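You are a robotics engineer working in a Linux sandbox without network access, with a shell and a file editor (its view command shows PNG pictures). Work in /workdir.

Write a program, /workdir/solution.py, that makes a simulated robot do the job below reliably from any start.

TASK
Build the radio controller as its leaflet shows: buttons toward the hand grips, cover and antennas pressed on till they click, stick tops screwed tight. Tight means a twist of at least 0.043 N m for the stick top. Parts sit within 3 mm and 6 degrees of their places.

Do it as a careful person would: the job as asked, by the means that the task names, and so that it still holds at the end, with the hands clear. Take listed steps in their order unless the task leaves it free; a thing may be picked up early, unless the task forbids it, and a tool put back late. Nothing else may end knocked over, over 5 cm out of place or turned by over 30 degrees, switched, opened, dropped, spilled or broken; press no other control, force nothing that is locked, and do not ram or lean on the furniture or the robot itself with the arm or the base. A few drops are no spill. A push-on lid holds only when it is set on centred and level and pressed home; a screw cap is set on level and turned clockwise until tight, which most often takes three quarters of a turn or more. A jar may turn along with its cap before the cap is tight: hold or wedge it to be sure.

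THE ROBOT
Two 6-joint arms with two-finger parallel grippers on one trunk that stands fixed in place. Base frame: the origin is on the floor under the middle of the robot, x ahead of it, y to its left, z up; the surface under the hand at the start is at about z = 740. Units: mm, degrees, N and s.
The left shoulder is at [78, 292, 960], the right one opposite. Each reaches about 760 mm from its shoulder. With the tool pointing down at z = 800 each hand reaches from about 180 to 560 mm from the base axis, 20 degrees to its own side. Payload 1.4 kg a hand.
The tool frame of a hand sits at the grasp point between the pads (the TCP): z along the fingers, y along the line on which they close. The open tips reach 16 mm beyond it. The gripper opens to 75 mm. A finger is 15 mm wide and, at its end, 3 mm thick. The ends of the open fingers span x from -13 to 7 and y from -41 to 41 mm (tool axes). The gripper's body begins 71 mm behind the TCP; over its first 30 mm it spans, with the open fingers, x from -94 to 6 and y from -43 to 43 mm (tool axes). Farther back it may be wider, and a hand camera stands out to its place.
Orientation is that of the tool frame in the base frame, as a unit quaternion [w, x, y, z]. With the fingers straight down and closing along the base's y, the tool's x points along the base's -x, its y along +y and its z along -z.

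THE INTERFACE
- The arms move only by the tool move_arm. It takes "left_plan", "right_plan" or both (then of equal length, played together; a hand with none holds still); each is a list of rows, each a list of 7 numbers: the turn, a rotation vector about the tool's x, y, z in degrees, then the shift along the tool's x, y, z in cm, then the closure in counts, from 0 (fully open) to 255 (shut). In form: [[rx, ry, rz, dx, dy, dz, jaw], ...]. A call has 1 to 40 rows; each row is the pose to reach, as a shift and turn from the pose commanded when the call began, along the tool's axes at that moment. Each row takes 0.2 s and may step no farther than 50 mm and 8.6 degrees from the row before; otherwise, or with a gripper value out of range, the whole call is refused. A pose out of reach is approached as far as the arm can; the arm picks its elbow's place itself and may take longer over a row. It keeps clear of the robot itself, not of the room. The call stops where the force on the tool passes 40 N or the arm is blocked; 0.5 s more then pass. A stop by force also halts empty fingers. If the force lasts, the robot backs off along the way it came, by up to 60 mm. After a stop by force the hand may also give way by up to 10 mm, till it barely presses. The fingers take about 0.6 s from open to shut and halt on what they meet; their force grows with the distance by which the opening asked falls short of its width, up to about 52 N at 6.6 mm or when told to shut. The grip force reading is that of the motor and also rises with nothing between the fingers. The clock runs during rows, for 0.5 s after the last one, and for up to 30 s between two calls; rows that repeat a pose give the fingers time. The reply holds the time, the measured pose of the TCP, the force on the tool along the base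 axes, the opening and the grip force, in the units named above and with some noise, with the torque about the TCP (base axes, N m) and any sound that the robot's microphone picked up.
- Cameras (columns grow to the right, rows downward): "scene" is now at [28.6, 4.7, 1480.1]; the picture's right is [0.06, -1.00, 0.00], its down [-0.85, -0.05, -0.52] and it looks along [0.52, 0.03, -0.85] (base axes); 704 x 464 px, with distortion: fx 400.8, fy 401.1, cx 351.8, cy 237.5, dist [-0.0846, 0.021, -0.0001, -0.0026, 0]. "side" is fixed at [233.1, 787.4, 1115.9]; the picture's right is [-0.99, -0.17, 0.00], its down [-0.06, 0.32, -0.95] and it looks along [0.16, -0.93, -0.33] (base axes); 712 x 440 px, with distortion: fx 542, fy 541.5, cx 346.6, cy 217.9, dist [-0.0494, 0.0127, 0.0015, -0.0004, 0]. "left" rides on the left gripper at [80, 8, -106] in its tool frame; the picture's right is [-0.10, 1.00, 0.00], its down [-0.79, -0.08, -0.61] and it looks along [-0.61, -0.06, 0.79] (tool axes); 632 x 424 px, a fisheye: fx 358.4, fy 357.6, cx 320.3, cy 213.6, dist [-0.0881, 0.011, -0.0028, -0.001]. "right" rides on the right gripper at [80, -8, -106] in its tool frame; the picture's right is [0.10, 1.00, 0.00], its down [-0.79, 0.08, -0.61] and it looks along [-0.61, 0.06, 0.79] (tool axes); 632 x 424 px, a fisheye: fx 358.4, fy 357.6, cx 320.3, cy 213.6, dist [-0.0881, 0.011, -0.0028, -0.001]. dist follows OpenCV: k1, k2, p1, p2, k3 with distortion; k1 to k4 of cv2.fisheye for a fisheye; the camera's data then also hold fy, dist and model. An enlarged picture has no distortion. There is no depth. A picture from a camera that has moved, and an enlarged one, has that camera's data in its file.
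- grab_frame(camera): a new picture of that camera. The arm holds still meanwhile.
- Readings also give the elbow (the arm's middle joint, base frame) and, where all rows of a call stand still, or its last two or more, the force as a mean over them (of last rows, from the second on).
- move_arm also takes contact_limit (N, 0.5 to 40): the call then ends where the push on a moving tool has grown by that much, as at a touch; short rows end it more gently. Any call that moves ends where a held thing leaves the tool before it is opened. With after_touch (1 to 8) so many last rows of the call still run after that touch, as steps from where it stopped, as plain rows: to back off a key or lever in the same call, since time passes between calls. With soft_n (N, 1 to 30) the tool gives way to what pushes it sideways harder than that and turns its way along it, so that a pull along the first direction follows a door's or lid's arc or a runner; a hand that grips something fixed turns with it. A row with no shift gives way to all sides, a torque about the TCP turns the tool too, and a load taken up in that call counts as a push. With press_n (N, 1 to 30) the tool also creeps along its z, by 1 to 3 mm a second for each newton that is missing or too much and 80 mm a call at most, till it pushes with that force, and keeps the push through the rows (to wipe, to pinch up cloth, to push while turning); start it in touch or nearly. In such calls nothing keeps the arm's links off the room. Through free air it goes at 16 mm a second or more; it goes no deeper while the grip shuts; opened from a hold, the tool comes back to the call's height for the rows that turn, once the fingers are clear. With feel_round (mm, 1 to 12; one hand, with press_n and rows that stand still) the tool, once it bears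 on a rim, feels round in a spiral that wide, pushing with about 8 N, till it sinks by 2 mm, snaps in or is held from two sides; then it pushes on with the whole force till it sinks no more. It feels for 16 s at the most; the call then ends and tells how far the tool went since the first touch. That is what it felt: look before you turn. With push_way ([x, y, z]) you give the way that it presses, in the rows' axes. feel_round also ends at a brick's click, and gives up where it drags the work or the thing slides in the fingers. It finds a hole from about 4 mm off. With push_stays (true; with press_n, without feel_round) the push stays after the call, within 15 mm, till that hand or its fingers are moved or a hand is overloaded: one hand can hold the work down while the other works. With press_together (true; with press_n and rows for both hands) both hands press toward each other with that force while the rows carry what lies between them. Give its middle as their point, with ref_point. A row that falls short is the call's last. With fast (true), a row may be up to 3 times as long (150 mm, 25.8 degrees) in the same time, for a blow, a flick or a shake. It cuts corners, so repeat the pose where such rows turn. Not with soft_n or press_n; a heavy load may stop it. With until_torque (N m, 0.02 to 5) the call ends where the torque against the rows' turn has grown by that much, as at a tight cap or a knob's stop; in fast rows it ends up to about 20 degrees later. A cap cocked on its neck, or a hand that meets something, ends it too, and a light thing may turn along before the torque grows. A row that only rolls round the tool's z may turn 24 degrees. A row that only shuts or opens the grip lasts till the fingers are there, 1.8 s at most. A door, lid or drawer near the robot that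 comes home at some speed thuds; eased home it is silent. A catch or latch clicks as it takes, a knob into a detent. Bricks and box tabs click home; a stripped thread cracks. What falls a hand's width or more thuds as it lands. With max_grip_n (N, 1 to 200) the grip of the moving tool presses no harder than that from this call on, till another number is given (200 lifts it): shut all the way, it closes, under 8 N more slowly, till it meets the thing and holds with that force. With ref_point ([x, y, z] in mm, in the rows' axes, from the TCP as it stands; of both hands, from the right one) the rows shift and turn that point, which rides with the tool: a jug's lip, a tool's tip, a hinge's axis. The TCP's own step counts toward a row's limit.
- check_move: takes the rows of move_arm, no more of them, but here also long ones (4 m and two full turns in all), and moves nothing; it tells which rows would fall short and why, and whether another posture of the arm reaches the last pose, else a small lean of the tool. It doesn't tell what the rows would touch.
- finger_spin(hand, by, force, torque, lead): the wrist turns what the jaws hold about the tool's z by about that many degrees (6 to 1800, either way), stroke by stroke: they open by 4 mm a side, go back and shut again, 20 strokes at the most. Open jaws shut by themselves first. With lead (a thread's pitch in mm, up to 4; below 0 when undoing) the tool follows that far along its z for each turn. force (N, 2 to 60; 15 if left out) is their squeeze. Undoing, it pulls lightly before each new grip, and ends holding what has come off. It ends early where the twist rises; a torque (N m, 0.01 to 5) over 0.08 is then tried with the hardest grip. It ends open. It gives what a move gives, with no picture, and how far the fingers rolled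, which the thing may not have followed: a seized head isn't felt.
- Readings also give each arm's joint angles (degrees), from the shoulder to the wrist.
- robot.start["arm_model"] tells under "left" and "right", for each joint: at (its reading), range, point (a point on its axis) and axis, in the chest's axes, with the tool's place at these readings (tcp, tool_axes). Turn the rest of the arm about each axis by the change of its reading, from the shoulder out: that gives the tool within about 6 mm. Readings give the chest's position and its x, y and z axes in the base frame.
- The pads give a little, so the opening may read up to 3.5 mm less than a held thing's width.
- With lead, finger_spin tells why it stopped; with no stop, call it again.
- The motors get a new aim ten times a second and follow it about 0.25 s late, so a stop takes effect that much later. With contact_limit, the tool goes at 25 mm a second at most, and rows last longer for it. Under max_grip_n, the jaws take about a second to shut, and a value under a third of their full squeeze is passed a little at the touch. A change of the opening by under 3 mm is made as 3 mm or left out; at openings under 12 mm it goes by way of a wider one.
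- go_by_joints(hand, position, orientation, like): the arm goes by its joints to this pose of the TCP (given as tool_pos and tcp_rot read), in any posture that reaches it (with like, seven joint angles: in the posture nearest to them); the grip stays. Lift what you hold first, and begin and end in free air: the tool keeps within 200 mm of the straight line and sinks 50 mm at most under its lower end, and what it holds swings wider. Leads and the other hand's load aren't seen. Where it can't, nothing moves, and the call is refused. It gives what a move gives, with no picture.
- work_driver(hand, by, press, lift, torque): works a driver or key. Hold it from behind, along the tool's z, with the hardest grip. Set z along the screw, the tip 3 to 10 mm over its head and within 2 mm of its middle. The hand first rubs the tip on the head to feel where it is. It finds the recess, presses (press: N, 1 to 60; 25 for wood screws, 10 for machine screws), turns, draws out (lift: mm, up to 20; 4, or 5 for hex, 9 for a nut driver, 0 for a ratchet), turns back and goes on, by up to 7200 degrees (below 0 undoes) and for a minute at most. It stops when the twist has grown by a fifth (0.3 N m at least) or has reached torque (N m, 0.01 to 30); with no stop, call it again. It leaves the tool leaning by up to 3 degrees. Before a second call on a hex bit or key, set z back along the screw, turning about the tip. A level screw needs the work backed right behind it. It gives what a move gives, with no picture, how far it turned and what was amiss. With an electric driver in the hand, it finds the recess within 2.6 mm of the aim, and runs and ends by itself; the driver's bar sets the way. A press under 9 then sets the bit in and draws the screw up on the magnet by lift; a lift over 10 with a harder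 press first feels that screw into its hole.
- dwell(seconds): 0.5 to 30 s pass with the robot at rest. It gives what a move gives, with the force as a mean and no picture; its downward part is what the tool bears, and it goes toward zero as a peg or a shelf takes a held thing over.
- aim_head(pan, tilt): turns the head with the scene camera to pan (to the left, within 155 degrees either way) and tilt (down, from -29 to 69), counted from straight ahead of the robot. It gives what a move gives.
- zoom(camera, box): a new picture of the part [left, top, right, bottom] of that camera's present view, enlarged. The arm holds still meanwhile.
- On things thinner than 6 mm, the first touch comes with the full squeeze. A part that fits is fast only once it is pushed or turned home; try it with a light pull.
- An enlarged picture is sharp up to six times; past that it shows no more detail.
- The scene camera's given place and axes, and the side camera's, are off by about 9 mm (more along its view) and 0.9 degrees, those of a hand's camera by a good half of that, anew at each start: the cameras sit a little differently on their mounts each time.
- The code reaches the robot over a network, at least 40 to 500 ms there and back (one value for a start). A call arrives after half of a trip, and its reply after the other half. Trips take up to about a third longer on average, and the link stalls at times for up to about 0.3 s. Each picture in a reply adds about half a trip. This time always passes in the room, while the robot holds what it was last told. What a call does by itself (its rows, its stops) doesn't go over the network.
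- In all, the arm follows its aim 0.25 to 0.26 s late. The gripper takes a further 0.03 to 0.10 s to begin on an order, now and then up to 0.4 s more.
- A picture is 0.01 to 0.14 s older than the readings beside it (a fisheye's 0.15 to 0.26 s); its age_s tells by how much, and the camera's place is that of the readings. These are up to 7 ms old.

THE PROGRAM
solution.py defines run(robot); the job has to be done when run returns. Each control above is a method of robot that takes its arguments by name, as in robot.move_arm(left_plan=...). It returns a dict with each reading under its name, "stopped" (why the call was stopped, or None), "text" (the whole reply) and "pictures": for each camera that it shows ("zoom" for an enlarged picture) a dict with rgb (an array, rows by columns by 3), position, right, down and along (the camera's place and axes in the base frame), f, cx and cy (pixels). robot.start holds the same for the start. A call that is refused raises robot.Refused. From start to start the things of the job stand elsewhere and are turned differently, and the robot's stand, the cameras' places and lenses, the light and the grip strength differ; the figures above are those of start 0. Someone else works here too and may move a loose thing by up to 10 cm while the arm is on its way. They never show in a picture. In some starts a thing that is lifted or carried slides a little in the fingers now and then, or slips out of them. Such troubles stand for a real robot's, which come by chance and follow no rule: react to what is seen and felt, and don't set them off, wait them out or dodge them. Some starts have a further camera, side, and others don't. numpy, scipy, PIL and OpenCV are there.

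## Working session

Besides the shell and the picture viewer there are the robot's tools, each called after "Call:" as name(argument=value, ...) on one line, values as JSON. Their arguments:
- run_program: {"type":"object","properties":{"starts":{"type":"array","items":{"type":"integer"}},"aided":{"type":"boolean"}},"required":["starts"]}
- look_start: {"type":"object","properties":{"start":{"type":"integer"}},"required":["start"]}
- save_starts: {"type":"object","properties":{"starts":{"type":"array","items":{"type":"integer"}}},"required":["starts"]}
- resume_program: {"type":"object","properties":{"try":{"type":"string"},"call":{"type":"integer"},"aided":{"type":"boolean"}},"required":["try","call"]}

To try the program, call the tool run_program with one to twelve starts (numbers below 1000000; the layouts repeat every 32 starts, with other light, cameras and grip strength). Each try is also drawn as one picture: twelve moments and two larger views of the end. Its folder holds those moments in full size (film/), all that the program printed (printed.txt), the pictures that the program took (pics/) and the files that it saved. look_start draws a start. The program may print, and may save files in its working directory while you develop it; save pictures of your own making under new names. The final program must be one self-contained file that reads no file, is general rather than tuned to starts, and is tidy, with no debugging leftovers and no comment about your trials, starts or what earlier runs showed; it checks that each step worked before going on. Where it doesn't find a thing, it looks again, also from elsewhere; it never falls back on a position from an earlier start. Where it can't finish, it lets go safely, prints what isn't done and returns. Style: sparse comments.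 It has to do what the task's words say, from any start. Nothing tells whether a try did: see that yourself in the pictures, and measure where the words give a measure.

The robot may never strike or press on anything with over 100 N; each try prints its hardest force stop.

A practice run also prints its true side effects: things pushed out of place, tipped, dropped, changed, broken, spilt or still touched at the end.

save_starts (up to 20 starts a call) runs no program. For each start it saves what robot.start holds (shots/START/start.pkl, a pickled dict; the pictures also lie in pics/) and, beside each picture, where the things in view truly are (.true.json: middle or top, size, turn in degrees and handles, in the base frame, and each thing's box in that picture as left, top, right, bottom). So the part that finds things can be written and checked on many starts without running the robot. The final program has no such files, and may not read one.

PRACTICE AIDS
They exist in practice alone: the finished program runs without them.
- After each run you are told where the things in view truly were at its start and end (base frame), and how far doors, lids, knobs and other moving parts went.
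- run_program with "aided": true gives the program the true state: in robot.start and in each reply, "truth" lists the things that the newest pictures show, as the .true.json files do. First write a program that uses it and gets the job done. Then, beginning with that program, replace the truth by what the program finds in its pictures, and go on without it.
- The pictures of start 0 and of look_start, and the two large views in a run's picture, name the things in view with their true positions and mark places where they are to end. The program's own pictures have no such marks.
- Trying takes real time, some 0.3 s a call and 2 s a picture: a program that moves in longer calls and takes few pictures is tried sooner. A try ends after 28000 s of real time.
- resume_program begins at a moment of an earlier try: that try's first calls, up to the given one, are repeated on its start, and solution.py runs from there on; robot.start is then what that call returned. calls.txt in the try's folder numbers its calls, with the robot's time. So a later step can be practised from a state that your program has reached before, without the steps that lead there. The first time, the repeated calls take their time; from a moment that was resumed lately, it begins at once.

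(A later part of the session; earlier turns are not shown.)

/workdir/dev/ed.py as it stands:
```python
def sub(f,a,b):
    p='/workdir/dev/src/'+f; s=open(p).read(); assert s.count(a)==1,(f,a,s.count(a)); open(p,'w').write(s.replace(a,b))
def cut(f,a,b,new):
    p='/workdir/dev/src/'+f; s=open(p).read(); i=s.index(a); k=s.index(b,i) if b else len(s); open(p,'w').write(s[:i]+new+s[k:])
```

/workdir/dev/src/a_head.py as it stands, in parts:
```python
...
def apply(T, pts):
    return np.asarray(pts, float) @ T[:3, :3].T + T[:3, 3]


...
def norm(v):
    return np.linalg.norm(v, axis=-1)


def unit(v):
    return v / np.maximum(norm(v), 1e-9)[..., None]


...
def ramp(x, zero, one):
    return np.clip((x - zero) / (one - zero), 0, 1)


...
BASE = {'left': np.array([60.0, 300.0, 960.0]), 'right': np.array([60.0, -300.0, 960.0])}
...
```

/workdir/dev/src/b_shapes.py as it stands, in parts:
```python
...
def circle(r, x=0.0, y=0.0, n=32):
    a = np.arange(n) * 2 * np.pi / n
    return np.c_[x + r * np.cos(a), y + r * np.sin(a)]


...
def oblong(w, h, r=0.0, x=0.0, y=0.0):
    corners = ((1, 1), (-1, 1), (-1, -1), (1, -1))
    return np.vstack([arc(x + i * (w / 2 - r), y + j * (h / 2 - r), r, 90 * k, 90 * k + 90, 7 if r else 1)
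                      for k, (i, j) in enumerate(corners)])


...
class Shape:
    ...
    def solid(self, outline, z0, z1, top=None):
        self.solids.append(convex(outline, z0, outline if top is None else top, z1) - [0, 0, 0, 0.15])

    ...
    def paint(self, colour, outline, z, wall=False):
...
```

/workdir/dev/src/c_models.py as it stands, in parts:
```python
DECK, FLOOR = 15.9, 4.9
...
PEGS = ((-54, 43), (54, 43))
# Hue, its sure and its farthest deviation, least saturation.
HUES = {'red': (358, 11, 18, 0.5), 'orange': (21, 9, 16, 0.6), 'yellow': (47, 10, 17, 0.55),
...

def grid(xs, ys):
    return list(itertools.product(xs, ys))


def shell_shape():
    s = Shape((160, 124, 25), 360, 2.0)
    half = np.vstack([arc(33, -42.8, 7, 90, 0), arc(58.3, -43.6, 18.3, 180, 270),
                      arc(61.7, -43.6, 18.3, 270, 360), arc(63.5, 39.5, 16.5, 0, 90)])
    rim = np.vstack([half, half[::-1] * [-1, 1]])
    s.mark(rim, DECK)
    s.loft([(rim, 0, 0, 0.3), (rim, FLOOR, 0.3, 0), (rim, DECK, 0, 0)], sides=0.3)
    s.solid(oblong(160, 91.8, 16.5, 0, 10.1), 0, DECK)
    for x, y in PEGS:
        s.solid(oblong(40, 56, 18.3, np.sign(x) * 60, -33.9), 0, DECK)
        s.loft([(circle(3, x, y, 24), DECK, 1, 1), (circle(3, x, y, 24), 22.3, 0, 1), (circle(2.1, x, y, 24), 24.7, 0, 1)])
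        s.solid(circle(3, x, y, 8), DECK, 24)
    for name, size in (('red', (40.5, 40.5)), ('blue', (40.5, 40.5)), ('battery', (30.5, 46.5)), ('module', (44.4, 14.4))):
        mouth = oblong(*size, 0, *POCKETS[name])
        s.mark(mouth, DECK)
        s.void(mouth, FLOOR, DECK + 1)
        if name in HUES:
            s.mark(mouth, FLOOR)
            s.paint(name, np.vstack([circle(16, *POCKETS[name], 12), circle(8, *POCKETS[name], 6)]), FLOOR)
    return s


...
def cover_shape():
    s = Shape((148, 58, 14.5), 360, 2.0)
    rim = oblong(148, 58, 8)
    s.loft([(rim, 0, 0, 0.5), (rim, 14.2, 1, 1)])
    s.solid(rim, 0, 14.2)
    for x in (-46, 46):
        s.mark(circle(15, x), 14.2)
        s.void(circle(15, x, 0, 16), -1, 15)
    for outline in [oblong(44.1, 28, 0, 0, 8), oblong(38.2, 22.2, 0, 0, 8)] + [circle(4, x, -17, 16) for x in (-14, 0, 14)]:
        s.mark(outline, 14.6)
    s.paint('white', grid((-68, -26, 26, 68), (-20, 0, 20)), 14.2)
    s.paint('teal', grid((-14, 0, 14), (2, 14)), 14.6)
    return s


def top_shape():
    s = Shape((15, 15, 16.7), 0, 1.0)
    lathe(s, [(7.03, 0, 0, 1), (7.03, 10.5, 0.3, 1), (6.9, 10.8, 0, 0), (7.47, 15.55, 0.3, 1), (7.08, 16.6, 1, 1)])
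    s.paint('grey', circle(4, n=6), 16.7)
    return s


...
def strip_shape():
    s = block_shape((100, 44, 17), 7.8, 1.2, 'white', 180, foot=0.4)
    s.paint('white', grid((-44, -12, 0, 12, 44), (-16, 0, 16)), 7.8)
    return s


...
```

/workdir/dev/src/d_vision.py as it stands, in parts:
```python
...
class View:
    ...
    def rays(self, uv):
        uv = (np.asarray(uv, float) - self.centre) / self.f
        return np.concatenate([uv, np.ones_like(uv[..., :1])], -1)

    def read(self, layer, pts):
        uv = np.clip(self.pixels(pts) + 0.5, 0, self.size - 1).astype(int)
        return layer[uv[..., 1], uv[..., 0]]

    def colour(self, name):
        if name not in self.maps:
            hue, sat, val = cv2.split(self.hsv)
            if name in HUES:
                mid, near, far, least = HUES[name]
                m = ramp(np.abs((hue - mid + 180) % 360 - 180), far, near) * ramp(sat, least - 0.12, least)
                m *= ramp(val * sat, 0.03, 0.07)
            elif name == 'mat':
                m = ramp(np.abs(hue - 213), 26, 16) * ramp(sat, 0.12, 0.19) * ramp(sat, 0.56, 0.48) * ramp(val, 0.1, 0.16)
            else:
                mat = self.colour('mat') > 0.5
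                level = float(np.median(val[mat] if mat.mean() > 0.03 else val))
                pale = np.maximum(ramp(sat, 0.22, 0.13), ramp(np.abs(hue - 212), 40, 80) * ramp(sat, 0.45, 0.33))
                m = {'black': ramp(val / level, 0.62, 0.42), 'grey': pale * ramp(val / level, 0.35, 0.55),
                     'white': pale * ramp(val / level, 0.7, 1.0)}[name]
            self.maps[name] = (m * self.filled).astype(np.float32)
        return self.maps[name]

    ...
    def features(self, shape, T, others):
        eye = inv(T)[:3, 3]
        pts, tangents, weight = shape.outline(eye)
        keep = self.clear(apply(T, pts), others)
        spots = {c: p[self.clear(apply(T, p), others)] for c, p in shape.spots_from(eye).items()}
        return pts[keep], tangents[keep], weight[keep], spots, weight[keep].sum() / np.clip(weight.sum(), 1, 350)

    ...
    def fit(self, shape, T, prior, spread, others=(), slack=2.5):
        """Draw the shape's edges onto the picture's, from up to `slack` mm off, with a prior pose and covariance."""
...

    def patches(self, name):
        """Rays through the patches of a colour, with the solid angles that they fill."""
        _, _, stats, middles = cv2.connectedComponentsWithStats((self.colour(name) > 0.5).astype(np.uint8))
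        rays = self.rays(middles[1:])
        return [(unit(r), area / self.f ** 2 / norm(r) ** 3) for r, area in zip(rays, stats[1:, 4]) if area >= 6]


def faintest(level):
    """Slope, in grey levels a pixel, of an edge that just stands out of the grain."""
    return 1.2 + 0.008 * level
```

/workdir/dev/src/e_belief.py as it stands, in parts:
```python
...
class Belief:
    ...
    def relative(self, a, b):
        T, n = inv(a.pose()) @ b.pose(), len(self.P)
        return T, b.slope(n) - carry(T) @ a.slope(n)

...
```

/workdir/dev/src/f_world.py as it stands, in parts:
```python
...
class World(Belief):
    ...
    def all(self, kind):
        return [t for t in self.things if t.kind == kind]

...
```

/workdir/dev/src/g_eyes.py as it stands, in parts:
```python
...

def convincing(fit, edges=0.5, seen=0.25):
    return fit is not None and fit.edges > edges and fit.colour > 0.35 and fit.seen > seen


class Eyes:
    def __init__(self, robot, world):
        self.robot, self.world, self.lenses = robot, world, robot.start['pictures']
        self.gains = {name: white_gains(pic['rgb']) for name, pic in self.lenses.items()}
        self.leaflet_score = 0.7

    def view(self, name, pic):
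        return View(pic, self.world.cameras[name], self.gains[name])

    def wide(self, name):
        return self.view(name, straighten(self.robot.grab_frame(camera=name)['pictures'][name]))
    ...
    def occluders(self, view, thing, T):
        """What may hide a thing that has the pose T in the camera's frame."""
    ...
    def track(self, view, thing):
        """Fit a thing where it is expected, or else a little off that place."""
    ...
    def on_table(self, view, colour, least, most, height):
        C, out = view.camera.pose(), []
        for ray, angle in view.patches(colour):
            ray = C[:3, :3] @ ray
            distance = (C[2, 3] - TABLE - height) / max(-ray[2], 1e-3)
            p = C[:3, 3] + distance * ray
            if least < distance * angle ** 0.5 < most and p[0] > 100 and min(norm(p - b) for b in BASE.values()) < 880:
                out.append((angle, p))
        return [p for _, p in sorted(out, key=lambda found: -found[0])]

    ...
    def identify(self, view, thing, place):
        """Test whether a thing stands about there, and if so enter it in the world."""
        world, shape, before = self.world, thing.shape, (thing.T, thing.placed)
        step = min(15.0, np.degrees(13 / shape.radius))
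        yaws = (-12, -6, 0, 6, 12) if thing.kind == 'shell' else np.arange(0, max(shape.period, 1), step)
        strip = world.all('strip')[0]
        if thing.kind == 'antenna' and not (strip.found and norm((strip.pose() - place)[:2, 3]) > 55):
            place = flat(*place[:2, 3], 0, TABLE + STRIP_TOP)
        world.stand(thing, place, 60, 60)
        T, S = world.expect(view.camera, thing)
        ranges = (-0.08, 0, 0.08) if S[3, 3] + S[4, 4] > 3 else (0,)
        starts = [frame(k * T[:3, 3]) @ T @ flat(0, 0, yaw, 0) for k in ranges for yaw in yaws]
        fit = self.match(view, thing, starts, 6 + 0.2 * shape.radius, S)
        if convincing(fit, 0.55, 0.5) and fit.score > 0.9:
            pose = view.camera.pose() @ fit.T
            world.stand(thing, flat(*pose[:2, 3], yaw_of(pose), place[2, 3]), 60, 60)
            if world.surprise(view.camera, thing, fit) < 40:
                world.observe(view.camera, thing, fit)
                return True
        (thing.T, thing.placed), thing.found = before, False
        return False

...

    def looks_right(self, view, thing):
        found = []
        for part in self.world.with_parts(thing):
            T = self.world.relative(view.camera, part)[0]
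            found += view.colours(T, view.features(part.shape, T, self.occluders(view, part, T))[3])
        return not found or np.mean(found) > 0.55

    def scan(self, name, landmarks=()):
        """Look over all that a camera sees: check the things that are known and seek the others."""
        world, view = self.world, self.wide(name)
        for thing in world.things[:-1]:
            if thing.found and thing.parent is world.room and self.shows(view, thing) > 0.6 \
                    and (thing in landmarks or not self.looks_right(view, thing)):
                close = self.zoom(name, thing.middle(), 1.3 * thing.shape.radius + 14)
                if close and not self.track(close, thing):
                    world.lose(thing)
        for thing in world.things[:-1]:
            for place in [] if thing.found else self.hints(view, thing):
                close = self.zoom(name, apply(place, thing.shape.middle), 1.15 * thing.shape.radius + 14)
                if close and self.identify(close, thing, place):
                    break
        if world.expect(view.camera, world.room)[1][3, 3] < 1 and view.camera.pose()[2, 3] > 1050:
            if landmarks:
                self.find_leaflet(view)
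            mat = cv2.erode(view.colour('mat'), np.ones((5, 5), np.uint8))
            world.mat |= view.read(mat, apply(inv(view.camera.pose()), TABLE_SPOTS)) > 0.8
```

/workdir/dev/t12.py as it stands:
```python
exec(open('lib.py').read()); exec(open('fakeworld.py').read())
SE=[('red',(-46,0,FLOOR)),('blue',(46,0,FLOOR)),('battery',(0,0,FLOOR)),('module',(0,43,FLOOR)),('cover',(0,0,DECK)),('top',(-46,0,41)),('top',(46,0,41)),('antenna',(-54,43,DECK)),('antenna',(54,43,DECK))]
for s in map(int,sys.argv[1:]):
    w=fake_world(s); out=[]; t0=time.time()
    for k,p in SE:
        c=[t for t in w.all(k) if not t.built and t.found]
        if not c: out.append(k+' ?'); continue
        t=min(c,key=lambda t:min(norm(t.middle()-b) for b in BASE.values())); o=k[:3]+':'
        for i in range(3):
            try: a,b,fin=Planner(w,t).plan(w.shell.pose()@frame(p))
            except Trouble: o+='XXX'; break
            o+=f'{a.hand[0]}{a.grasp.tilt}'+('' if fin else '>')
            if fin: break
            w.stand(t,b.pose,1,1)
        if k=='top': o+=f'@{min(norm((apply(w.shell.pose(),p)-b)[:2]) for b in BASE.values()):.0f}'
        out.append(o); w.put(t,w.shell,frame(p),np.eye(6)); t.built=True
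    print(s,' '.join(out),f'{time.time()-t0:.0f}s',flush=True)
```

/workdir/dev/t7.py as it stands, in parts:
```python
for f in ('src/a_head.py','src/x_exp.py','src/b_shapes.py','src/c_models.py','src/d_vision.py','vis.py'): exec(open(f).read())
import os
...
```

```bash
cd /workdir/dev; python3 - <<'EOF'
exec(open('/workdir/dev/ed.py').read())
cut('c_models.py',"# Hue, its sure","\n\ndef grid",'''# Hue, its sure and its farthest deviation, its least and its sure saturation.
HUES = {'red': (358, 11, 18, 0.22, 0.5), 'orange': (20, 10, 17, 0.3, 0.6), 'yellow': (46, 10, 17, 0.26, 0.55),
        'blue': (219, 14, 22, 0.36, 0.58), 'teal': (198, 10, 17, 0.3, 0.5)}
''')
sub('d_vision.py',"""                mid, near, far, least = HUES[name]
                m = ramp(np.abs((hue - mid + 180) % 360 - 180), far, near) * ramp(sat, least - 0.12, least)
""","""                mid, near, far, least, sure = HUES[name]
                m = ramp(np.abs((hue - mid + 180) % 360 - 180), far, near) * ramp(sat, least, sure)
""")
sub('d_vision.py',"""            else:
                mat = self.colour('mat') > 0.5""","""            elif name == 'any':
                m = 1 - self.colour('mat')
            else:
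                mat = self.colour('mat') > 0.5""")
cut('d_vision.py',"    def patches(","\n\ndef faintest",'''    def patches(self, name):
        """Rays through the patches of a colour, with the solid angles that they fill."""
        for level in (0.7, 0.35):
            _, _, stats, middles = cv2.connectedComponentsWithStats((self.colour(name) > level).astype(np.uint8))
            for ray, area in zip(self.rays(middles[1:]), stats[1:, 4]):
                if area >= 6:
                    yield unit(ray), area / self.f ** 2 / norm(ray) ** 3
''')
sub('g_eyes.py',"""            if least < distance * angle ** 0.5 < most and p[0] > 100 and min(norm(p - b) for b in BASE.values()) < 880:
""","""            if least < distance * angle ** 0.5 < most and p[0] > 100 and min(norm(p - b) for b in BASE.values()) < 900 \\
                    and all(norm(p - q) > 9 for _, q in out):
""")
sub('c_models.py',"s.paint('grey', circle(4, n=6), 16.7)","s.paint('any', circle(4, n=6), 16.7)")
sub('c_models.py',"s.paint('white', grid((-68","s.paint('any', grid((-68")
sub('c_models.py',"s.paint('white', grid((-44","s.paint('any', grid((-44")
sub('c_models.py',"1.2, 'white', 180","1.2, 'any', 180")
sub('c_models.py',"""    s.solid(oblong(160, 91.8""","""    s.paint('any', grid((-72, 72), (-45, -15, 15, 40)) + grid((-55, -36, 36, 55), (-31, 50)), DECK)
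    s.solid(oblong(160, 91.8""")
cut('g_eyes.py',"def convincing(","\n\nclass Eyes",'''def convincing(fit, edges=0.5, seen=0.13):
    return fit is not None and fit.edges > edges + 0.12 * ramp(fit.colour, 0.5, 0) and fit.seen > seen
''')
sub('g_eyes.py',"if convincing(fit, 0.55, 0.5) and fit.score > 0.9:","if convincing(fit, 0.55, 0.5) and fit.score > 0.9 and fit.colour > 0.2:")
cut('g_eyes.py',"    def looks_right(","    def scan(",'''    def seems_gone(self, view, thing):
        """Whether the mat shows where the thing should be."""
        T = self.world.relative(view.camera, thing)[0]
        spots = np.vstack(list(view.features(thing.shape, T, self.occluders(view, thing, T))[3].values()))
        return len(spots) > 3 and view.read(view.colour('mat'), apply(T, spots)).mean() > 0.3

''')
sub('g_eyes.py',"not self.looks_right(view, thing)","self.seems_gone(view, thing)")
sub('g_eyes.py',"if close and not self.track(close, thing):","if close and not self.track(close, thing) and self.seems_gone(close, thing):")
EOF
(python3 t12.py $(seq 0 15) > /tmp/a.txt &  python3 t12.py $(seq 16 31) > /tmp/b.txt; wait); cat /tmp/a.txt /tmp/b.txt
```

```text
0 red:l-12 blu:l0 bat:r30 mod:r30 cov:l16 top:l0@358 top:r-12@448 ant:l36 ant:r41 5s
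1 red:l0 blu:r-12 bat:r0 mod:r0 cov:XXX top:l-24@352 top:r0@308 ant:r0 ant:r0 5s
2 red:XXX blu:l-24 bat:r23 mod:l30 cov:l0 top:l0@331 top:r-12@398 ant:l0 ant:l23 5s
3 red:l0 blu:l0 bat:r16 mod:l0 cov:r16 top:l0@346 top:r0@298 ant:l0 ant:r-12 6s
4 red:l-12 blu:l0 bat:l36 mod:r16 cov:l-12 top:l0@384 top:l23@331 ant:l-12 ant:l30 6s
5 red:l0 blu:l8 bat:l0 mod:r36 cov:r23 top:l0@429 top:r48>l0@500 ant:r30 ant:r36 8s
6 red:l0 blu:l0 bat:r30 mod:r23 cov:l0 top:l0@440 top:r45>l0@445 ant:l30 ant:l36 6s
7 red:l0 blu:l16 bat:r23 mod:XXX cov:l8 top:r0@478 top:r51>l-12@524 ant:r30 ant:r36 6s
8 red:r0 blu:r0 bat:r0 mod:r0 cov:XXX top:r-12@385 top:r-24@379 ant:r0 ant:r0 3s
9 red:l0 blu:l0 bat:l-12 mod:l30 cov:r0>l0 top:l-12@401 top:l36@338 ant:l0 ant:l-12 5s
10 red:l0 blu:l0 bat:l30 mod:r23 cov:l0 top:r-12@404 top:l0@495 ant:l36 ant:r45 5s
11 red:l0 blu:l0 bat:l-12 mod:l0 cov:l0 top:l0@353 top:r30@439 ant:l30 ant:l41 4s
12 red:l0 blu:l23 bat:XXX mod:r30 cov:r30>l8 top:l0@454 top:l-12@546 ant:r41 ant:r45 5s
13 red:r0 blu:r0 bat:r0 mod:r-24>r0 cov:XXX top:r54>r0@311 top:r-30@310 ant:r0 ant:r0 6s
14 red:l0 blu:r23 bat:l0 mod:r41>l-12 cov:l16 top:r-12@469 top:r-12@548 ant:r30 ant:r30 5s
15 red:l0 blu:l0 bat:r16 mod:l41 cov:l0 top:r16@342 top:l-12@433 ant:r23 ant:l-12 7s
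16 red:l0 blu:l-12 bat:l16 mod:r16 cov:r23 top:l0@408 top:r-30@349 ant:l23 ant:l0 6s
17 red:l0 blu:l-12 bat:r30 mod:l-12 cov:l0 top:l0@431 top:l0@360 ant:l-12 ant:l23 5s
18 red:l-12 blu:l0 bat:l0 mod:XXX cov:r-12>l0 top:r36@511 top:r23@424 ant:r23 ant:r0 6s
19 red:l-12 blu:l0 bat:r0>l0 mod:l23 cov:r0>l0 top:r-30@349 top:l51>l0@426 ant:l-12 ant:l30 8s
20 red:l-12 blu:l0 bat:r0 mod:l30 cov:r0 top:r-24@486 top:XXX@397 ant:r0 ant:r-12 5s
21 red:l-24 blu:l-12 bat:l23 mod:r0>l0 cov:r0>l0 top:r30@333 top:r30@413 ant:l0 ant:l-12 7s
22 red:l0 blu:l16 bat:r30 mod:r36 cov:r0>l0 top:l-12@328 top:l41>l0@415 ant:l-12 ant:l23 8s
23 red:r0 blu:r0 bat:r51>r0 mod:r0 cov:r0 top:r0@380 top:r0@384 ant:r0 ant:r0 5s
24 red:l0 blu:l0 bat:l0 mod:r36 cov:l16 top:l0@405 top:r30@491 ant:l30 ant:l45 5s
25 red:l0 blu:l0 bat:r23 mod:r8 cov:r23 top:r23@427 top:l0@346 ant:l23 ant:l30 5s
26 red:l-12 blu:XXX bat:r30 mod:l16 cov:l0 top:l0@357 top:r-24>l0@440 ant:l30 ant:l41 6s
27 red:l0 blu:l23 bat:r23 mod:l23 cov:l23 top:r30@520 top:r30@537 ant:r48 ant:r58 3s
28 red:l8 blu:r0 bat:XXX mod:r0 cov:XXX top:XXX@358 top:r0@309 ant:r0 ant:r0 5s
29 red:l0 blu:l23 bat:r23 mod:r30 cov:r-12 top:r-12@458 top:r30@548 ant:r45 ant:r48 4s
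30 red:l0 blu:l0 bat:r8 mod:r0>l0 cov:r0 top:l0@419 top:r54>l0@510 ant:l30 ant:r41 8s
31 red:r0 blu:r0 bat:r0 mod:r-12 cov:r0 top:r0@422 top:r-12@435 ant:r0 ant:r0 4s
```

```bash
cd /workdir; ls dev dev/src; wc -l dev/src/*
```

```text
dev:
common.py
e1.py
e2.py
e3.py
e4.py
e5.py
e6.py
e7.py
ed.py
fakeworld.py
fits.pkl
fits2.pkl
lib.py
log.txt
mk.sh
mont.py
plot.py
pmodels.py
replay.py
show.py
snap.py
src
t1.py
t10.py
t11.py
t12.py
t13.py
t14.py
t15.py
t16.py
t2.py
t3.py
t4.py
t5.py
t6.py
t7.py
t8.py
t9.py
vis.py

dev/src:
a_head.py
b_shapes.py
c_models.py
d_vision.py
e_belief.py
f_world.py
g_eyes.py
h_space.py
i_motion.py
j_plan.py
k_job.py
x_exp.py
x_log.py
x_run.py
  152 dev/src/a_head.py
  121 dev/src/b_shapes.py
  201 dev/src/c_models.py
  204 dev/src/d_vision.py
  156 dev/src/e_belief.py
   75 dev/src/f_world.py
  234 dev/src/g_eyes.py
  101 dev/src/h_space.py
   96 dev/src/i_motion.py
  134 dev/src/j_plan.py
  294 dev/src/k_job.py
   48 dev/src/x_exp.py
   34 dev/src/x_log.py
    4 dev/src/x_run.py
 1854 total
```

```bash
cd /workdir/dev/src; cat a_head.py b_shapes.py c_models.py
```

```text
import contextlib
import copy
import functools
import itertools

import cv2
import numpy as np
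from scipy.linalg import block_diag
from scipy.spatial import ConvexHull
from scipy.spatial.transform import Rotation

HANDS = ('left', 'right')
TABLE = 740.0
UP = np.array([0.0, 0.0, 1.0])


# ---------------------------------------------------------------- geometry

def turn(vec):
    return cv2.Rodrigues(np.radians(np.asarray(vec, float)))[0]


def turn_of(R):
    return Rotation.from_matrix(R[:3, :3]).as_rotvec(degrees=True)


def frame(p=(0, 0, 0), R=None):
    T = np.eye(4)
    T[:3, 3] = p
    if R is not None:
        T[:3, :3] = R
    return T


def flat(x, y, yaw=0.0, z=TABLE):
    return frame((x, y, z), turn((0, 0, yaw)))


def inv(T):
    return frame(-T[:3, :3].T @ T[:3, 3], T[:3, :3].T)


def apply(T, pts):
    return np.asarray(pts, float) @ T[:3, :3].T + T[:3, 3]


def raised(T, dz):
    return frame((0, 0, dz)) @ T


def yaw_of(T):
    return np.degrees(np.arctan2(T[1, 0] - T[0, 1], T[0, 0] + T[1, 1]))


def bearing(v):
    return np.degrees(np.arctan2(v[1], v[0]))


def lean_of(T):
    return np.degrees(np.arccos(np.clip(T[2, 2], -1, 1)))


def norm(v):
    return np.linalg.norm(v, axis=-1)


def unit(v):
    return v / np.maximum(norm(v), 1e-9)[..., None]


def gap_between(A, B):
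    return norm(A[:3, 3] - B[:3, 3]), norm(turn_of(inv(A) @ B))


def blend(A, B, s):
    return frame(A[:3, 3] + s * (B[:3, 3] - A[:3, 3]), A[:3, :3] @ turn(s * turn_of(inv(A) @ B)))


def ramp(x, zero, one):
    return np.clip((x - zero) / (one - zero), 0, 1)


def nudge(T, d):
    """T shifted by d[:3] mm and turned by d[3:] degrees in its own axes."""
    return T @ frame(d[:3], turn(d[3:]))


def offset(A, B):
    D = inv(A) @ B
    return np.r_[D[:3, 3], turn_of(D)]


def carry(T):
    """Matrix that restates a small nudge of a frame as the nudge of a frame T that rides on it."""
    Rt, (x, y, z) = T[:3, :3].T, T[:3, 3]
    M = np.zeros((6, 6))
    M[:3, :3] = M[3:, 3:] = Rt
    M[:3, 3:] = np.radians(Rt @ [[0, z, -y], [-z, 0, x], [y, -x, 0]])
    return M


def tool_down(p, heading, tilt=0.0):
    """Tool pose whose camera looks toward `heading`, with the fingers leaning that way by `tilt`."""
    return frame(p, turn((0, 0, heading)) @ turn((0, 180 - tilt, 0)))


# -------------------------------------------------------------- kinematics

BASE = {'left': np.array([60.0, 300.0, 960.0]), 'right': np.array([60.0, -300.0, 960.0])}
WRIST_TO_TCP = np.array([44.0, 0.0, 166.3])
FLIP = np.diag([-1.0, 1.0, -1.0])
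UPPER, FORE, FORE_BEND, WRIST = 264.0, np.hypot(245, 60), np.degrees(np.arctan2(60, 245)), 74.0
JOINT_AXES = (2, 1, 1, 1, 0, 2)
JOINT_LOW = np.array([-148.0, -88, -76, -178, -88, -118])
JOINT_HIGH = np.array([148.0, 118, 85, -2, 88, 118])


def joints_from_reading(hand, q):
    s = -1 if hand == 'left' else 1
    return np.array([s * q[0], q[1], q[3] - 90, q[4] - 90, -s * (q[5] - 90), -s * q[6]])


def joints_to_reading(hand, a):
    s = -1 if hand == 'left' else 1
    return [float(v) for v in (s * a[0], a[1], 0, a[2] + 90, a[3] + 90, 90 - s * a[4], -s * a[5])]


def chain(hand, a):
    """Frames of the six joints and of the tool."""
    steps = ((BASE[hand], (0, 0, a[0])), ((20, 0, 0), (0, a[1], 0)), ((0, 0, UPPER), (0, a[2], 0)),
             ((245, 0, 60), (0, a[3], 0)), ((0, 0, -WRIST), (a[4], 0, 0)), ((0, 0, 0), (0, 0, a[5])))
    T, out = np.eye(4), []
    for p, r in steps:
        T = T @ frame(p, turn(r))
        out.append(T)
    return out + [T @ frame(FLIP @ WRIST_TO_TCP, FLIP)]


def solve_arm(hand, T):
    """Joint angles for a tool pose, and how much reach is to spare in mm."""
    w = T[:3, 3] - T[:3, :3] @ WRIST_TO_TCP - BASE[hand]
    a0 = bearing(w)
    M = turn((0, 0, -a0)) @ T[:3, :3] @ FLIP
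    pitch = np.arctan2(M[0, 2], M[2, 2])
    r, z = np.hypot(w[0], w[1]) - 20 + WRIST * np.sin(pitch), w[2] + WRIST * np.cos(pitch)
    span = np.hypot(r, z)
    d = np.clip(span, 20, UPPER + FORE - 1e-6)
    a1 = np.degrees(np.arctan2(r, z) - np.arccos((UPPER ** 2 + d * d - FORE ** 2) / (2 * UPPER * d)))
    a2 = 90 + FORE_BEND - np.degrees(np.arccos((UPPER ** 2 + FORE ** 2 - d * d) / (2 * UPPER * FORE)))
    a = [a0, a1, a2, np.degrees(pitch) - a1 - a2, -np.degrees(np.arcsin(np.clip(M[1, 2], -1, 1))),
         np.degrees(np.arctan2(M[1, 0], M[1, 1]))]
    return np.array(a), UPPER + FORE - span


# ------------------------------------------------------------------ shapes

def circle(r, x=0.0, y=0.0, n=32):
    a = np.arange(n) * 2 * np.pi / n
    return np.c_[x + r * np.cos(a), y + r * np.sin(a)]


def arc(x, y, r, first, last, n=7):
    a = np.radians(np.linspace(first, last, n))
    return np.c_[x + r * np.cos(a), y + r * np.sin(a)]


def oblong(w, h, r=0.0, x=0.0, y=0.0):
    corners = ((1, 1), (-1, 1), (-1, -1), (1, -1))
    return np.vstack([arc(x + i * (w / 2 - r), y + j * (h / 2 - r), r, 90 * k, 90 * k + 90, 7 if r else 1)
                      for k, (i, j) in enumerate(corners)])


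def at_height(outline, z):
    return np.c_[outline, np.full(len(outline), float(z))]


def along(a, b, pitch):
    n = max(1, int(round(norm(b - a) / pitch)))
    return a + (b - a) * ((np.arange(n) + 0.5) / n)[:, None]


def wall_normals(low, high):
    return unit(np.cross(np.roll(low + high, -1, 0) - low - high, high - low))


def convex(low, z0, high, z1):
    low, high = at_height(low, z0), at_height(high, z1)
    n = wall_normals(low, high)
    return np.vstack([np.c_[n, (n * low).sum(1)], [0, 0, 1, z1], [0, 0, -1, -z0]])


def ray_spans(planes, eye, pts):
    """Where the rays from eye to pts enter and leave a convex body, as shares of their length."""
    room, rate = planes[:, 3] - planes[:, :3] @ eye, (pts - eye) @ planes[:, :3].T
    t = room / np.where(np.abs(rate) < 1e-9, 1e-9, rate)
    return np.where(rate < -1e-9, t, 0).max(1, initial=0), np.where(rate >= -1e-9, t, 1).min(1, initial=1)


class Shape:
    """Edge points, coloured spots and convex bodies of a thing, with its foot at z = 0."""

    def __init__(self, size, period, pitch):
        self.size, self.period, self.pitch = np.array(size, float), period, pitch
        self.radius = norm(self.size) / 2
        self.middle = np.array([0, 0, size[2] / 2])
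        self.edges = np.zeros((0, 14))
        self.spots, self.solids, self.voids = {}, [], []

    def edge(self, a, b, n1, n2, inner=1.0, outer=1.0):
        """`outer` weighs the edge where it is an outline, `inner` where both its faces show."""
        pts = along(np.array(a, float), np.array(b, float), self.pitch)
        share = min(1.0, norm(np.subtract(b, a)) / self.pitch)
        rest = np.r_[unit(np.subtract(b, a)), n1, n2, inner * share, outer * share]
        self.edges = np.vstack([self.edges, np.c_[pts, np.tile(rest, (len(pts), 1))]])

    def mark(self, outline, z, weight=1.0):
        ring = at_height(outline, z)
        for a, b in zip(ring, np.roll(ring, -1, 0)):
            self.edge(a, b, UP, UP, weight)

    def loft(self, levels, corners=0.0, sides=1.0):
        """Levels run upward, each as (outline, z, inner weight, outer weight)."""
        rings = [at_height(level[0], level[1]) for level in levels]
        up = np.tile(UP, (len(rings[0]), 1))
        faces = [-up] + [wall_normals(a, b) for a, b in zip(rings, rings[1:])] + [up]
        for k, ring in enumerate(rings):
            for i, point in enumerate(ring):
                self.edge(point, ring[(i + 1) % len(ring)], faces[k][i], faces[k + 1][i], *levels[k][2:])
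                if k:
                    self.edge(rings[k - 1][i], point, faces[k][i - 1], faces[k][i], corners, sides)

    def solid(self, outline, z0, z1, top=None):
        self.solids.append(convex(outline, z0, outline if top is None else top, z1) - [0, 0, 0, 0.15])

    def void(self, outline, z0, z1):
        self.voids.append(convex(outline, z0, outline, z1) + [0, 0, 0, 0.15])

    def paint(self, colour, outline, z, wall=False):
        pts = at_height(np.array(outline, float), z)
        normals = np.tile(UP, (len(pts), 1))
        if wall:
            normals = np.repeat(wall_normals(pts, pts + UP), 3, 0)
            step = np.roll(pts, -1, 0) - pts
            pts = (pts[:, None] + step[:, None] * np.array([0.15, 0.5, 0.85])[:, None]).reshape(-1, 3)
        self.spots[colour] = np.vstack([self.spots.get(colour, np.zeros((0, 6))), np.c_[pts, normals]])

    def distance(self, pts):
        return np.min([(pts @ body[:, :3].T - body[:, 3]).max(1) for body in self.solids], 0)

    def hides(self, eye, pts):
        gaps = [ray_spans(v, eye, pts) for v in self.voids]
        depth = np.zeros(len(pts))
        for body in self.solids:
            t0, t1 = ray_spans(body, eye, pts)
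            depth += np.maximum(t1 - t0, 0) - sum(np.maximum(np.minimum(t1, b) - np.maximum(t0, a), 0) for a, b in gaps)
        return depth * norm(pts - eye) > 0.1

    def outline(self, eye):
        """Edge points, tangents and weights that show from eye."""
        e = self.edges
        sight = unit(eye - e[:, :3])
        first, second = (sight * e[:, 6:9]).sum(1) > 0, (sight * e[:, 9:12]).sum(1) > 0
        weight = np.where(first & second, e[:, 12], np.where(first | second, e[:, 13], 0))
        keep = np.flatnonzero(weight > 0)
        keep = keep[~self.hides(eye, e[keep, :3])]
        return e[keep, :3], e[keep, 3:6], weight[keep]

    def spots_from(self, eye):
        out = {}
        for colour, s in self.spots.items():
            pts = s[(unit(eye - s[:, :3]) * s[:, 3:]).sum(1) > 0.2, :3]
            out[colour] = pts[~self.hides(eye, pts)]
        return out


DECK, FLOOR = 15.9, 4.9
SHOULDER, STEM_TIP, THREAD, PITCH = 36.2, 45.0, 4.2, 0.7
POCKETS = {'red': (-46, 0), 'blue': (46, 0), 'battery': (0, 0), 'module': (0, 43)}
PEGS = ((-54, 43), (54, 43))
# Hue, its sure and its farthest deviation, its least and its sure saturation.
HUES = {'red': (358, 11, 18, 0.22, 0.5), 'orange': (20, 10, 17, 0.3, 0.6), 'yellow': (46, 10, 17, 0.26, 0.55),
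        'blue': (219, 14, 22, 0.36, 0.58), 'teal': (198, 10, 17, 0.3, 0.5)}


def grid(xs, ys):
    return list(itertools.product(xs, ys))


def shell_shape():
    s = Shape((160, 124, 25), 360, 2.0)
    half = np.vstack([arc(33, -42.8, 7, 90, 0), arc(58.3, -43.6, 18.3, 180, 270),
                      arc(61.7, -43.6, 18.3, 270, 360), arc(63.5, 39.5, 16.5, 0, 90)])
    rim = np.vstack([half, half[::-1] * [-1, 1]])
    s.mark(rim, DECK)
    s.loft([(rim, 0, 0, 0.3), (rim, FLOOR, 0.3, 0), (rim, DECK, 0, 0)], sides=0.3)
    s.paint('any', grid((-72, 72), (-45, -15, 15, 40)) + grid((-55, -36, 36, 55), (-31, 50)), DECK)
    s.solid(oblong(160, 91.8, 16.5, 0, 10.1), 0, DECK)
    for x, y in PEGS:
        s.solid(oblong(40, 56, 18.3, np.sign(x) * 60, -33.9), 0, DECK)
        s.loft([(circle(3, x, y, 24), DECK, 1, 1), (circle(3, x, y, 24), 22.3, 0, 1), (circle(2.1, x, y, 24), 24.7, 0, 1)])
        s.solid(circle(3, x, y, 8), DECK, 24)
    for name, size in (('red', (40.5, 40.5)), ('blue', (40.5, 40.5)), ('battery', (30.5, 46.5)), ('module', (44.4, 14.4))):
        mouth = oblong(*size, 0, *POCKETS[name])
        s.mark(mouth, DECK)
        s.void(mouth, FLOOR, DECK + 1)
        if name in HUES:
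            s.mark(mouth, FLOOR)
            s.paint(name, np.vstack([circle(16, *POCKETS[name], 12), circle(8, *POCKETS[name], 6)]), FLOOR)
    return s


def block_shape(size, height, corner, colour, period, foot=1.2):
    s = Shape(size, period, 1.5)
    w, h = size[:2]
    rim = oblong(w, h, corner)
    s.loft([(oblong(w - 2 * foot, h - 2 * foot, corner - foot), 0, 0, 1), (rim, foot, 0, 1), (rim, height, 0.5, 1)])
    s.solid(rim[np.arange(28) % 7 % 3 == 0], foot, height)
    if height > 10:
        s.paint(colour, oblong(w, h), 0.25 * height, wall=True)
        s.paint(colour, oblong(w, h), 0.75 * height, wall=True)
    return s


def lathe(s, profile):
    """Profile rows: radius, z, inner weight, outer weight."""
    s.loft([(circle(r, n=32 if r > 2 else 16), *rest) for r, *rest in profile])
    for (r0, z0, *_), (r1, z1, *_) in zip(profile, profile[1:]):
        if z1 - z0 > 1:
            s.solid(circle(r0, n=16), z0 - 0.15, z1 + 0.15, circle(r1, n=16))


def gimbal_shape(colour):
    s = block_shape((40, 40, 45), 21.95, 3.3, colour, 90)
    for x, y in oblong(32, 32):
        s.mark(circle(1.74, x, y, 16), 22.4)
    lathe(s, [(14.3, 22, 1, 1), (14.3, 25.3, 0, 1), (11, 29.2, 0, 1), (4, 31.3, 0.5, 1), (4, 36.2, 0.5, 1)])
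    lathe(s, [(2, 36.2, 0, 0), (2, 42.8, 0, 1), (1, 45, 0, 1)])
    s.paint(colour, circle(17.5, n=12), 22)
    return s


def battery_shape():
    s = block_shape((30, 46, 21), 20.6, 2.1, 'yellow', 180)
    s.paint('yellow', grid((-12, 12), (-19, -7, 7, 19)), 20.6)
    return s


def module_shape():
    s = block_shape((44, 14, 26), 25.7, 2.1, 'orange', 180)
    s.paint('orange', grid((-19, 19), (-4, 0, 4)), 25.7)
    for x in range(-15, 16, 5):
        s.mark(oblong(1.65, 9, 0, x), 26.2, 0.5)
    return s


def cover_shape():
    s = Shape((148, 58, 14.5), 360, 2.0)
    rim = oblong(148, 58, 8)
    s.loft([(rim, 0, 0, 0.5), (rim, 14.2, 1, 1)])
    s.solid(rim, 0, 14.2)
    for x in (-46, 46):
        s.mark(circle(15, x), 14.2)
        s.void(circle(15, x, 0, 16), -1, 15)
    for outline in [oblong(44.1, 28, 0, 0, 8), oblong(38.2, 22.2, 0, 0, 8)] + [circle(4, x, -17, 16) for x in (-14, 0, 14)]:
        s.mark(outline, 14.6)
    s.paint('any', grid((-68, -26, 26, 68), (-20, 0, 20)), 14.2)
    s.paint('teal', grid((-14, 0, 14), (2, 14)), 14.6)
    return s


def top_shape():
    s = Shape((15, 15, 16.7), 0, 1.0)
    lathe(s, [(7.03, 0, 0, 1), (7.03, 10.5, 0.3, 1), (6.9, 10.8, 0, 0), (7.47, 15.55, 0.3, 1), (7.08, 16.6, 1, 1)])
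    s.paint('any', circle(4, n=6), 16.7)
    return s


def antenna_shape():
    s = Shape((14, 14, 84), 0, 1.5)
    lathe(s, [(6.9, 0, 0, 1), (6.9, 11.7, 0, 1), (6.45, 12, 0, 0), (6.45, 39, 0, 1), (4.45, 81.9, 0, 1), (3, 84, 0, 1)])
    s.loft([(circle(6.6), 16.1, 1, 1), (circle(6.6), 19.3, 1, 1)])
    for z in (6, 28, 45, 65):
        s.paint('black', circle(7.6 - max(z - 30, 0) * 0.05, n=6), z, wall=True)
    s.paint('orange', circle(7, n=8), 17.7, wall=True)
    return s


def strip_shape():
    s = block_shape((100, 44, 17), 7.8, 1.2, 'any', 180, foot=0.4)
    s.paint('any', grid((-44, -12, 0, 12, 44), (-16, 0, 16)), 7.8)
    return s


def leaflet_shape():
    s = Shape((420, 390, 265), 360, 8.0)
    page = frame(R=turn((62, 0, 0)))
    lines = [((-210, h), (210, h)) for h in (0, 95, 181, 297)] + [((x, 0), (x, 297)) for x in (-210, 210)]
    for a, b in lines + [((0, 8), (0, 267))]:
        s.edge(apply(page, (*a, 0)), apply(page, (*b, 0)), page[:3, 2], page[:3, 2])
    s.solid(oblong(420, 195, 0, 0, 99), 0, 265, oblong(420, 52, 0, 0, 169))
    sheet = grid(np.linspace(-195, 195, 7), (14, 90, 180)) + grid((-195, 195), (40, 65, 120, 150, 220, 280))
    s.spots['white'] = np.c_[apply(page, at_height(sheet, 0)), np.tile(page[:3, 2], (len(sheet), 1))]
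    beside = apply(page, at_height(grid((-228, 228), (0, 25, 50, 80, 110, 150, 200)), 0))
    s.spots['mat'] = np.c_[beside, np.tile(page[:3, 2], (len(beside), 1))]
    s.paint('mat', grid(np.linspace(-200, 200, 11), (-16,)), 0)
    return s


# A finger from its tip backward: z, x of its slanted edge, thickness.
FINGER = np.array([(16, -5, 2.84), (-1.1, -23, 5.8), (-20, -52, 15.0), (-42, -100, 29.0)])
FINGER_EDGE, TIP = 6.3, 16.0


def span(x0, x1, y0, y1):
    return oblong(abs(x1 - x0), abs(y1 - y0), 0, (x0 + x1) / 2, (y0 + y1) / 2)


def fingertips_shape(gap):
    s = Shape((20, gap + 12, 0), 360, 1.0)
    for side in (-1, 1):
        def trace(points, weight=1.0):
            points = (np.array(points) + [0, gap / 2, 0]) * [1, side, 1]
                s.edge(a, b, (1, 0, 0), (1, 0, 0), weight)
        trace([(FINGER_EDGE, thick, z) for z, _, thick in FINGER[:2]])
        trace([(FINGER_EDGE, 0, TIP), (FINGER_EDGE, FINGER[0, 2], TIP)], 3.0)
        trace([(FINGER_EDGE, 0, TIP), (-5, 0, TIP), (-22, 0.78, 0), (-50, 4.4, -19)])
    return s


@functools.cache
def gripper_shape(gap, spare):
    s = Shape((400, 400, 0), 360, 1.0)
    for side in (-1, 1):
        cuts = [span(x - spare, FINGER_EDGE + spare, side * (gap / 2 - spare), side * (gap / 2 + thick + spare))
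                for _, x, thick in FINGER]
        for k in range(3):
            s.solid(cuts[k + 1], FINGER[k + 1, 0], FINGER[k, 0] + spare, cuts[k])
    s.solid(span(-96 - spare, 8 + spare, -46 - spare, 46 + spare), -72, -41 + spare)
    s.solid(circle(38 + spare, -44, 0, 8), -260, -71)
    return s


def fence(outline, z, pitch):
    ring = at_height(outline, z)
    return np.vstack([ring] + [along(a, b, pitch) for a, b in zip(ring, np.roll(ring, -1, 0)) if norm(b - a) > pitch])


FINGER_SKIN = np.vstack([fence(span(np.interp(-z, -FINGER[:, 0], FINGER[:, 1]), FINGER_EDGE,
                                    0, np.interp(-z, -FINGER[:, 0], FINGER[:, 2])), z, 6 if z > -12 else 10)
                         for z in (16, 12, 8, 3, -3, -10, -17, -25, -33, -41)])
BODY_SKIN = np.vstack([at_height(grid(np.linspace(-95, 6, 11), np.linspace(-45, 45, 11)), -42),
                       fence(span(-95, 6, -45, 45), -70, 14)]
                      + [at_height(circle(36, -44, 0, 12), z) for z in (-95, -130, -170, -200)]
                      + [along(np.array([0.0, 0, -120]), np.array([75.0, 0, -116]), 9)])
CAMERA_SKIN = {hand: apply(frame((90, 9 * side, -120), turn((0, 0, 5.7 * side)) @ turn((0, -37.5, 0))),
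                           list(itertools.product((-12.5, 0, 12.5), repeat=3))) for hand, side in zip(HANDS, (1, -1))}


def gripper_skin(hand, gap):
    finger = FINGER_SKIN + [0, gap / 2, 0]
    return np.vstack([finger, finger * [1, -1, 1], BODY_SKIN, CAMERA_SKIN[hand]])


def link_shape(outline, z0, z1):
    s = Shape((500, 500, 0), 360, 1.0)
    s.solid(outline, z0, z1)
    return s


WRIST_OUTLINE = oblong(138, 72, 28, 31)[np.arange(28) % 7 % 3 == 0]
WRIST_SKIN = np.vstack([fence(WRIST_OUTLINE, z, 30) for z in (-104, -45)] + [at_height(circle(40, n=10), 20)])
LINKS = [link_shape(circle(50, n=8), -110, 45), link_shape(oblong(90, 90), -45, 310),
         link_shape(span(-45, 285, -42, 42), -40, 100), link_shape(WRIST_OUTLINE, -108, 40)]
```

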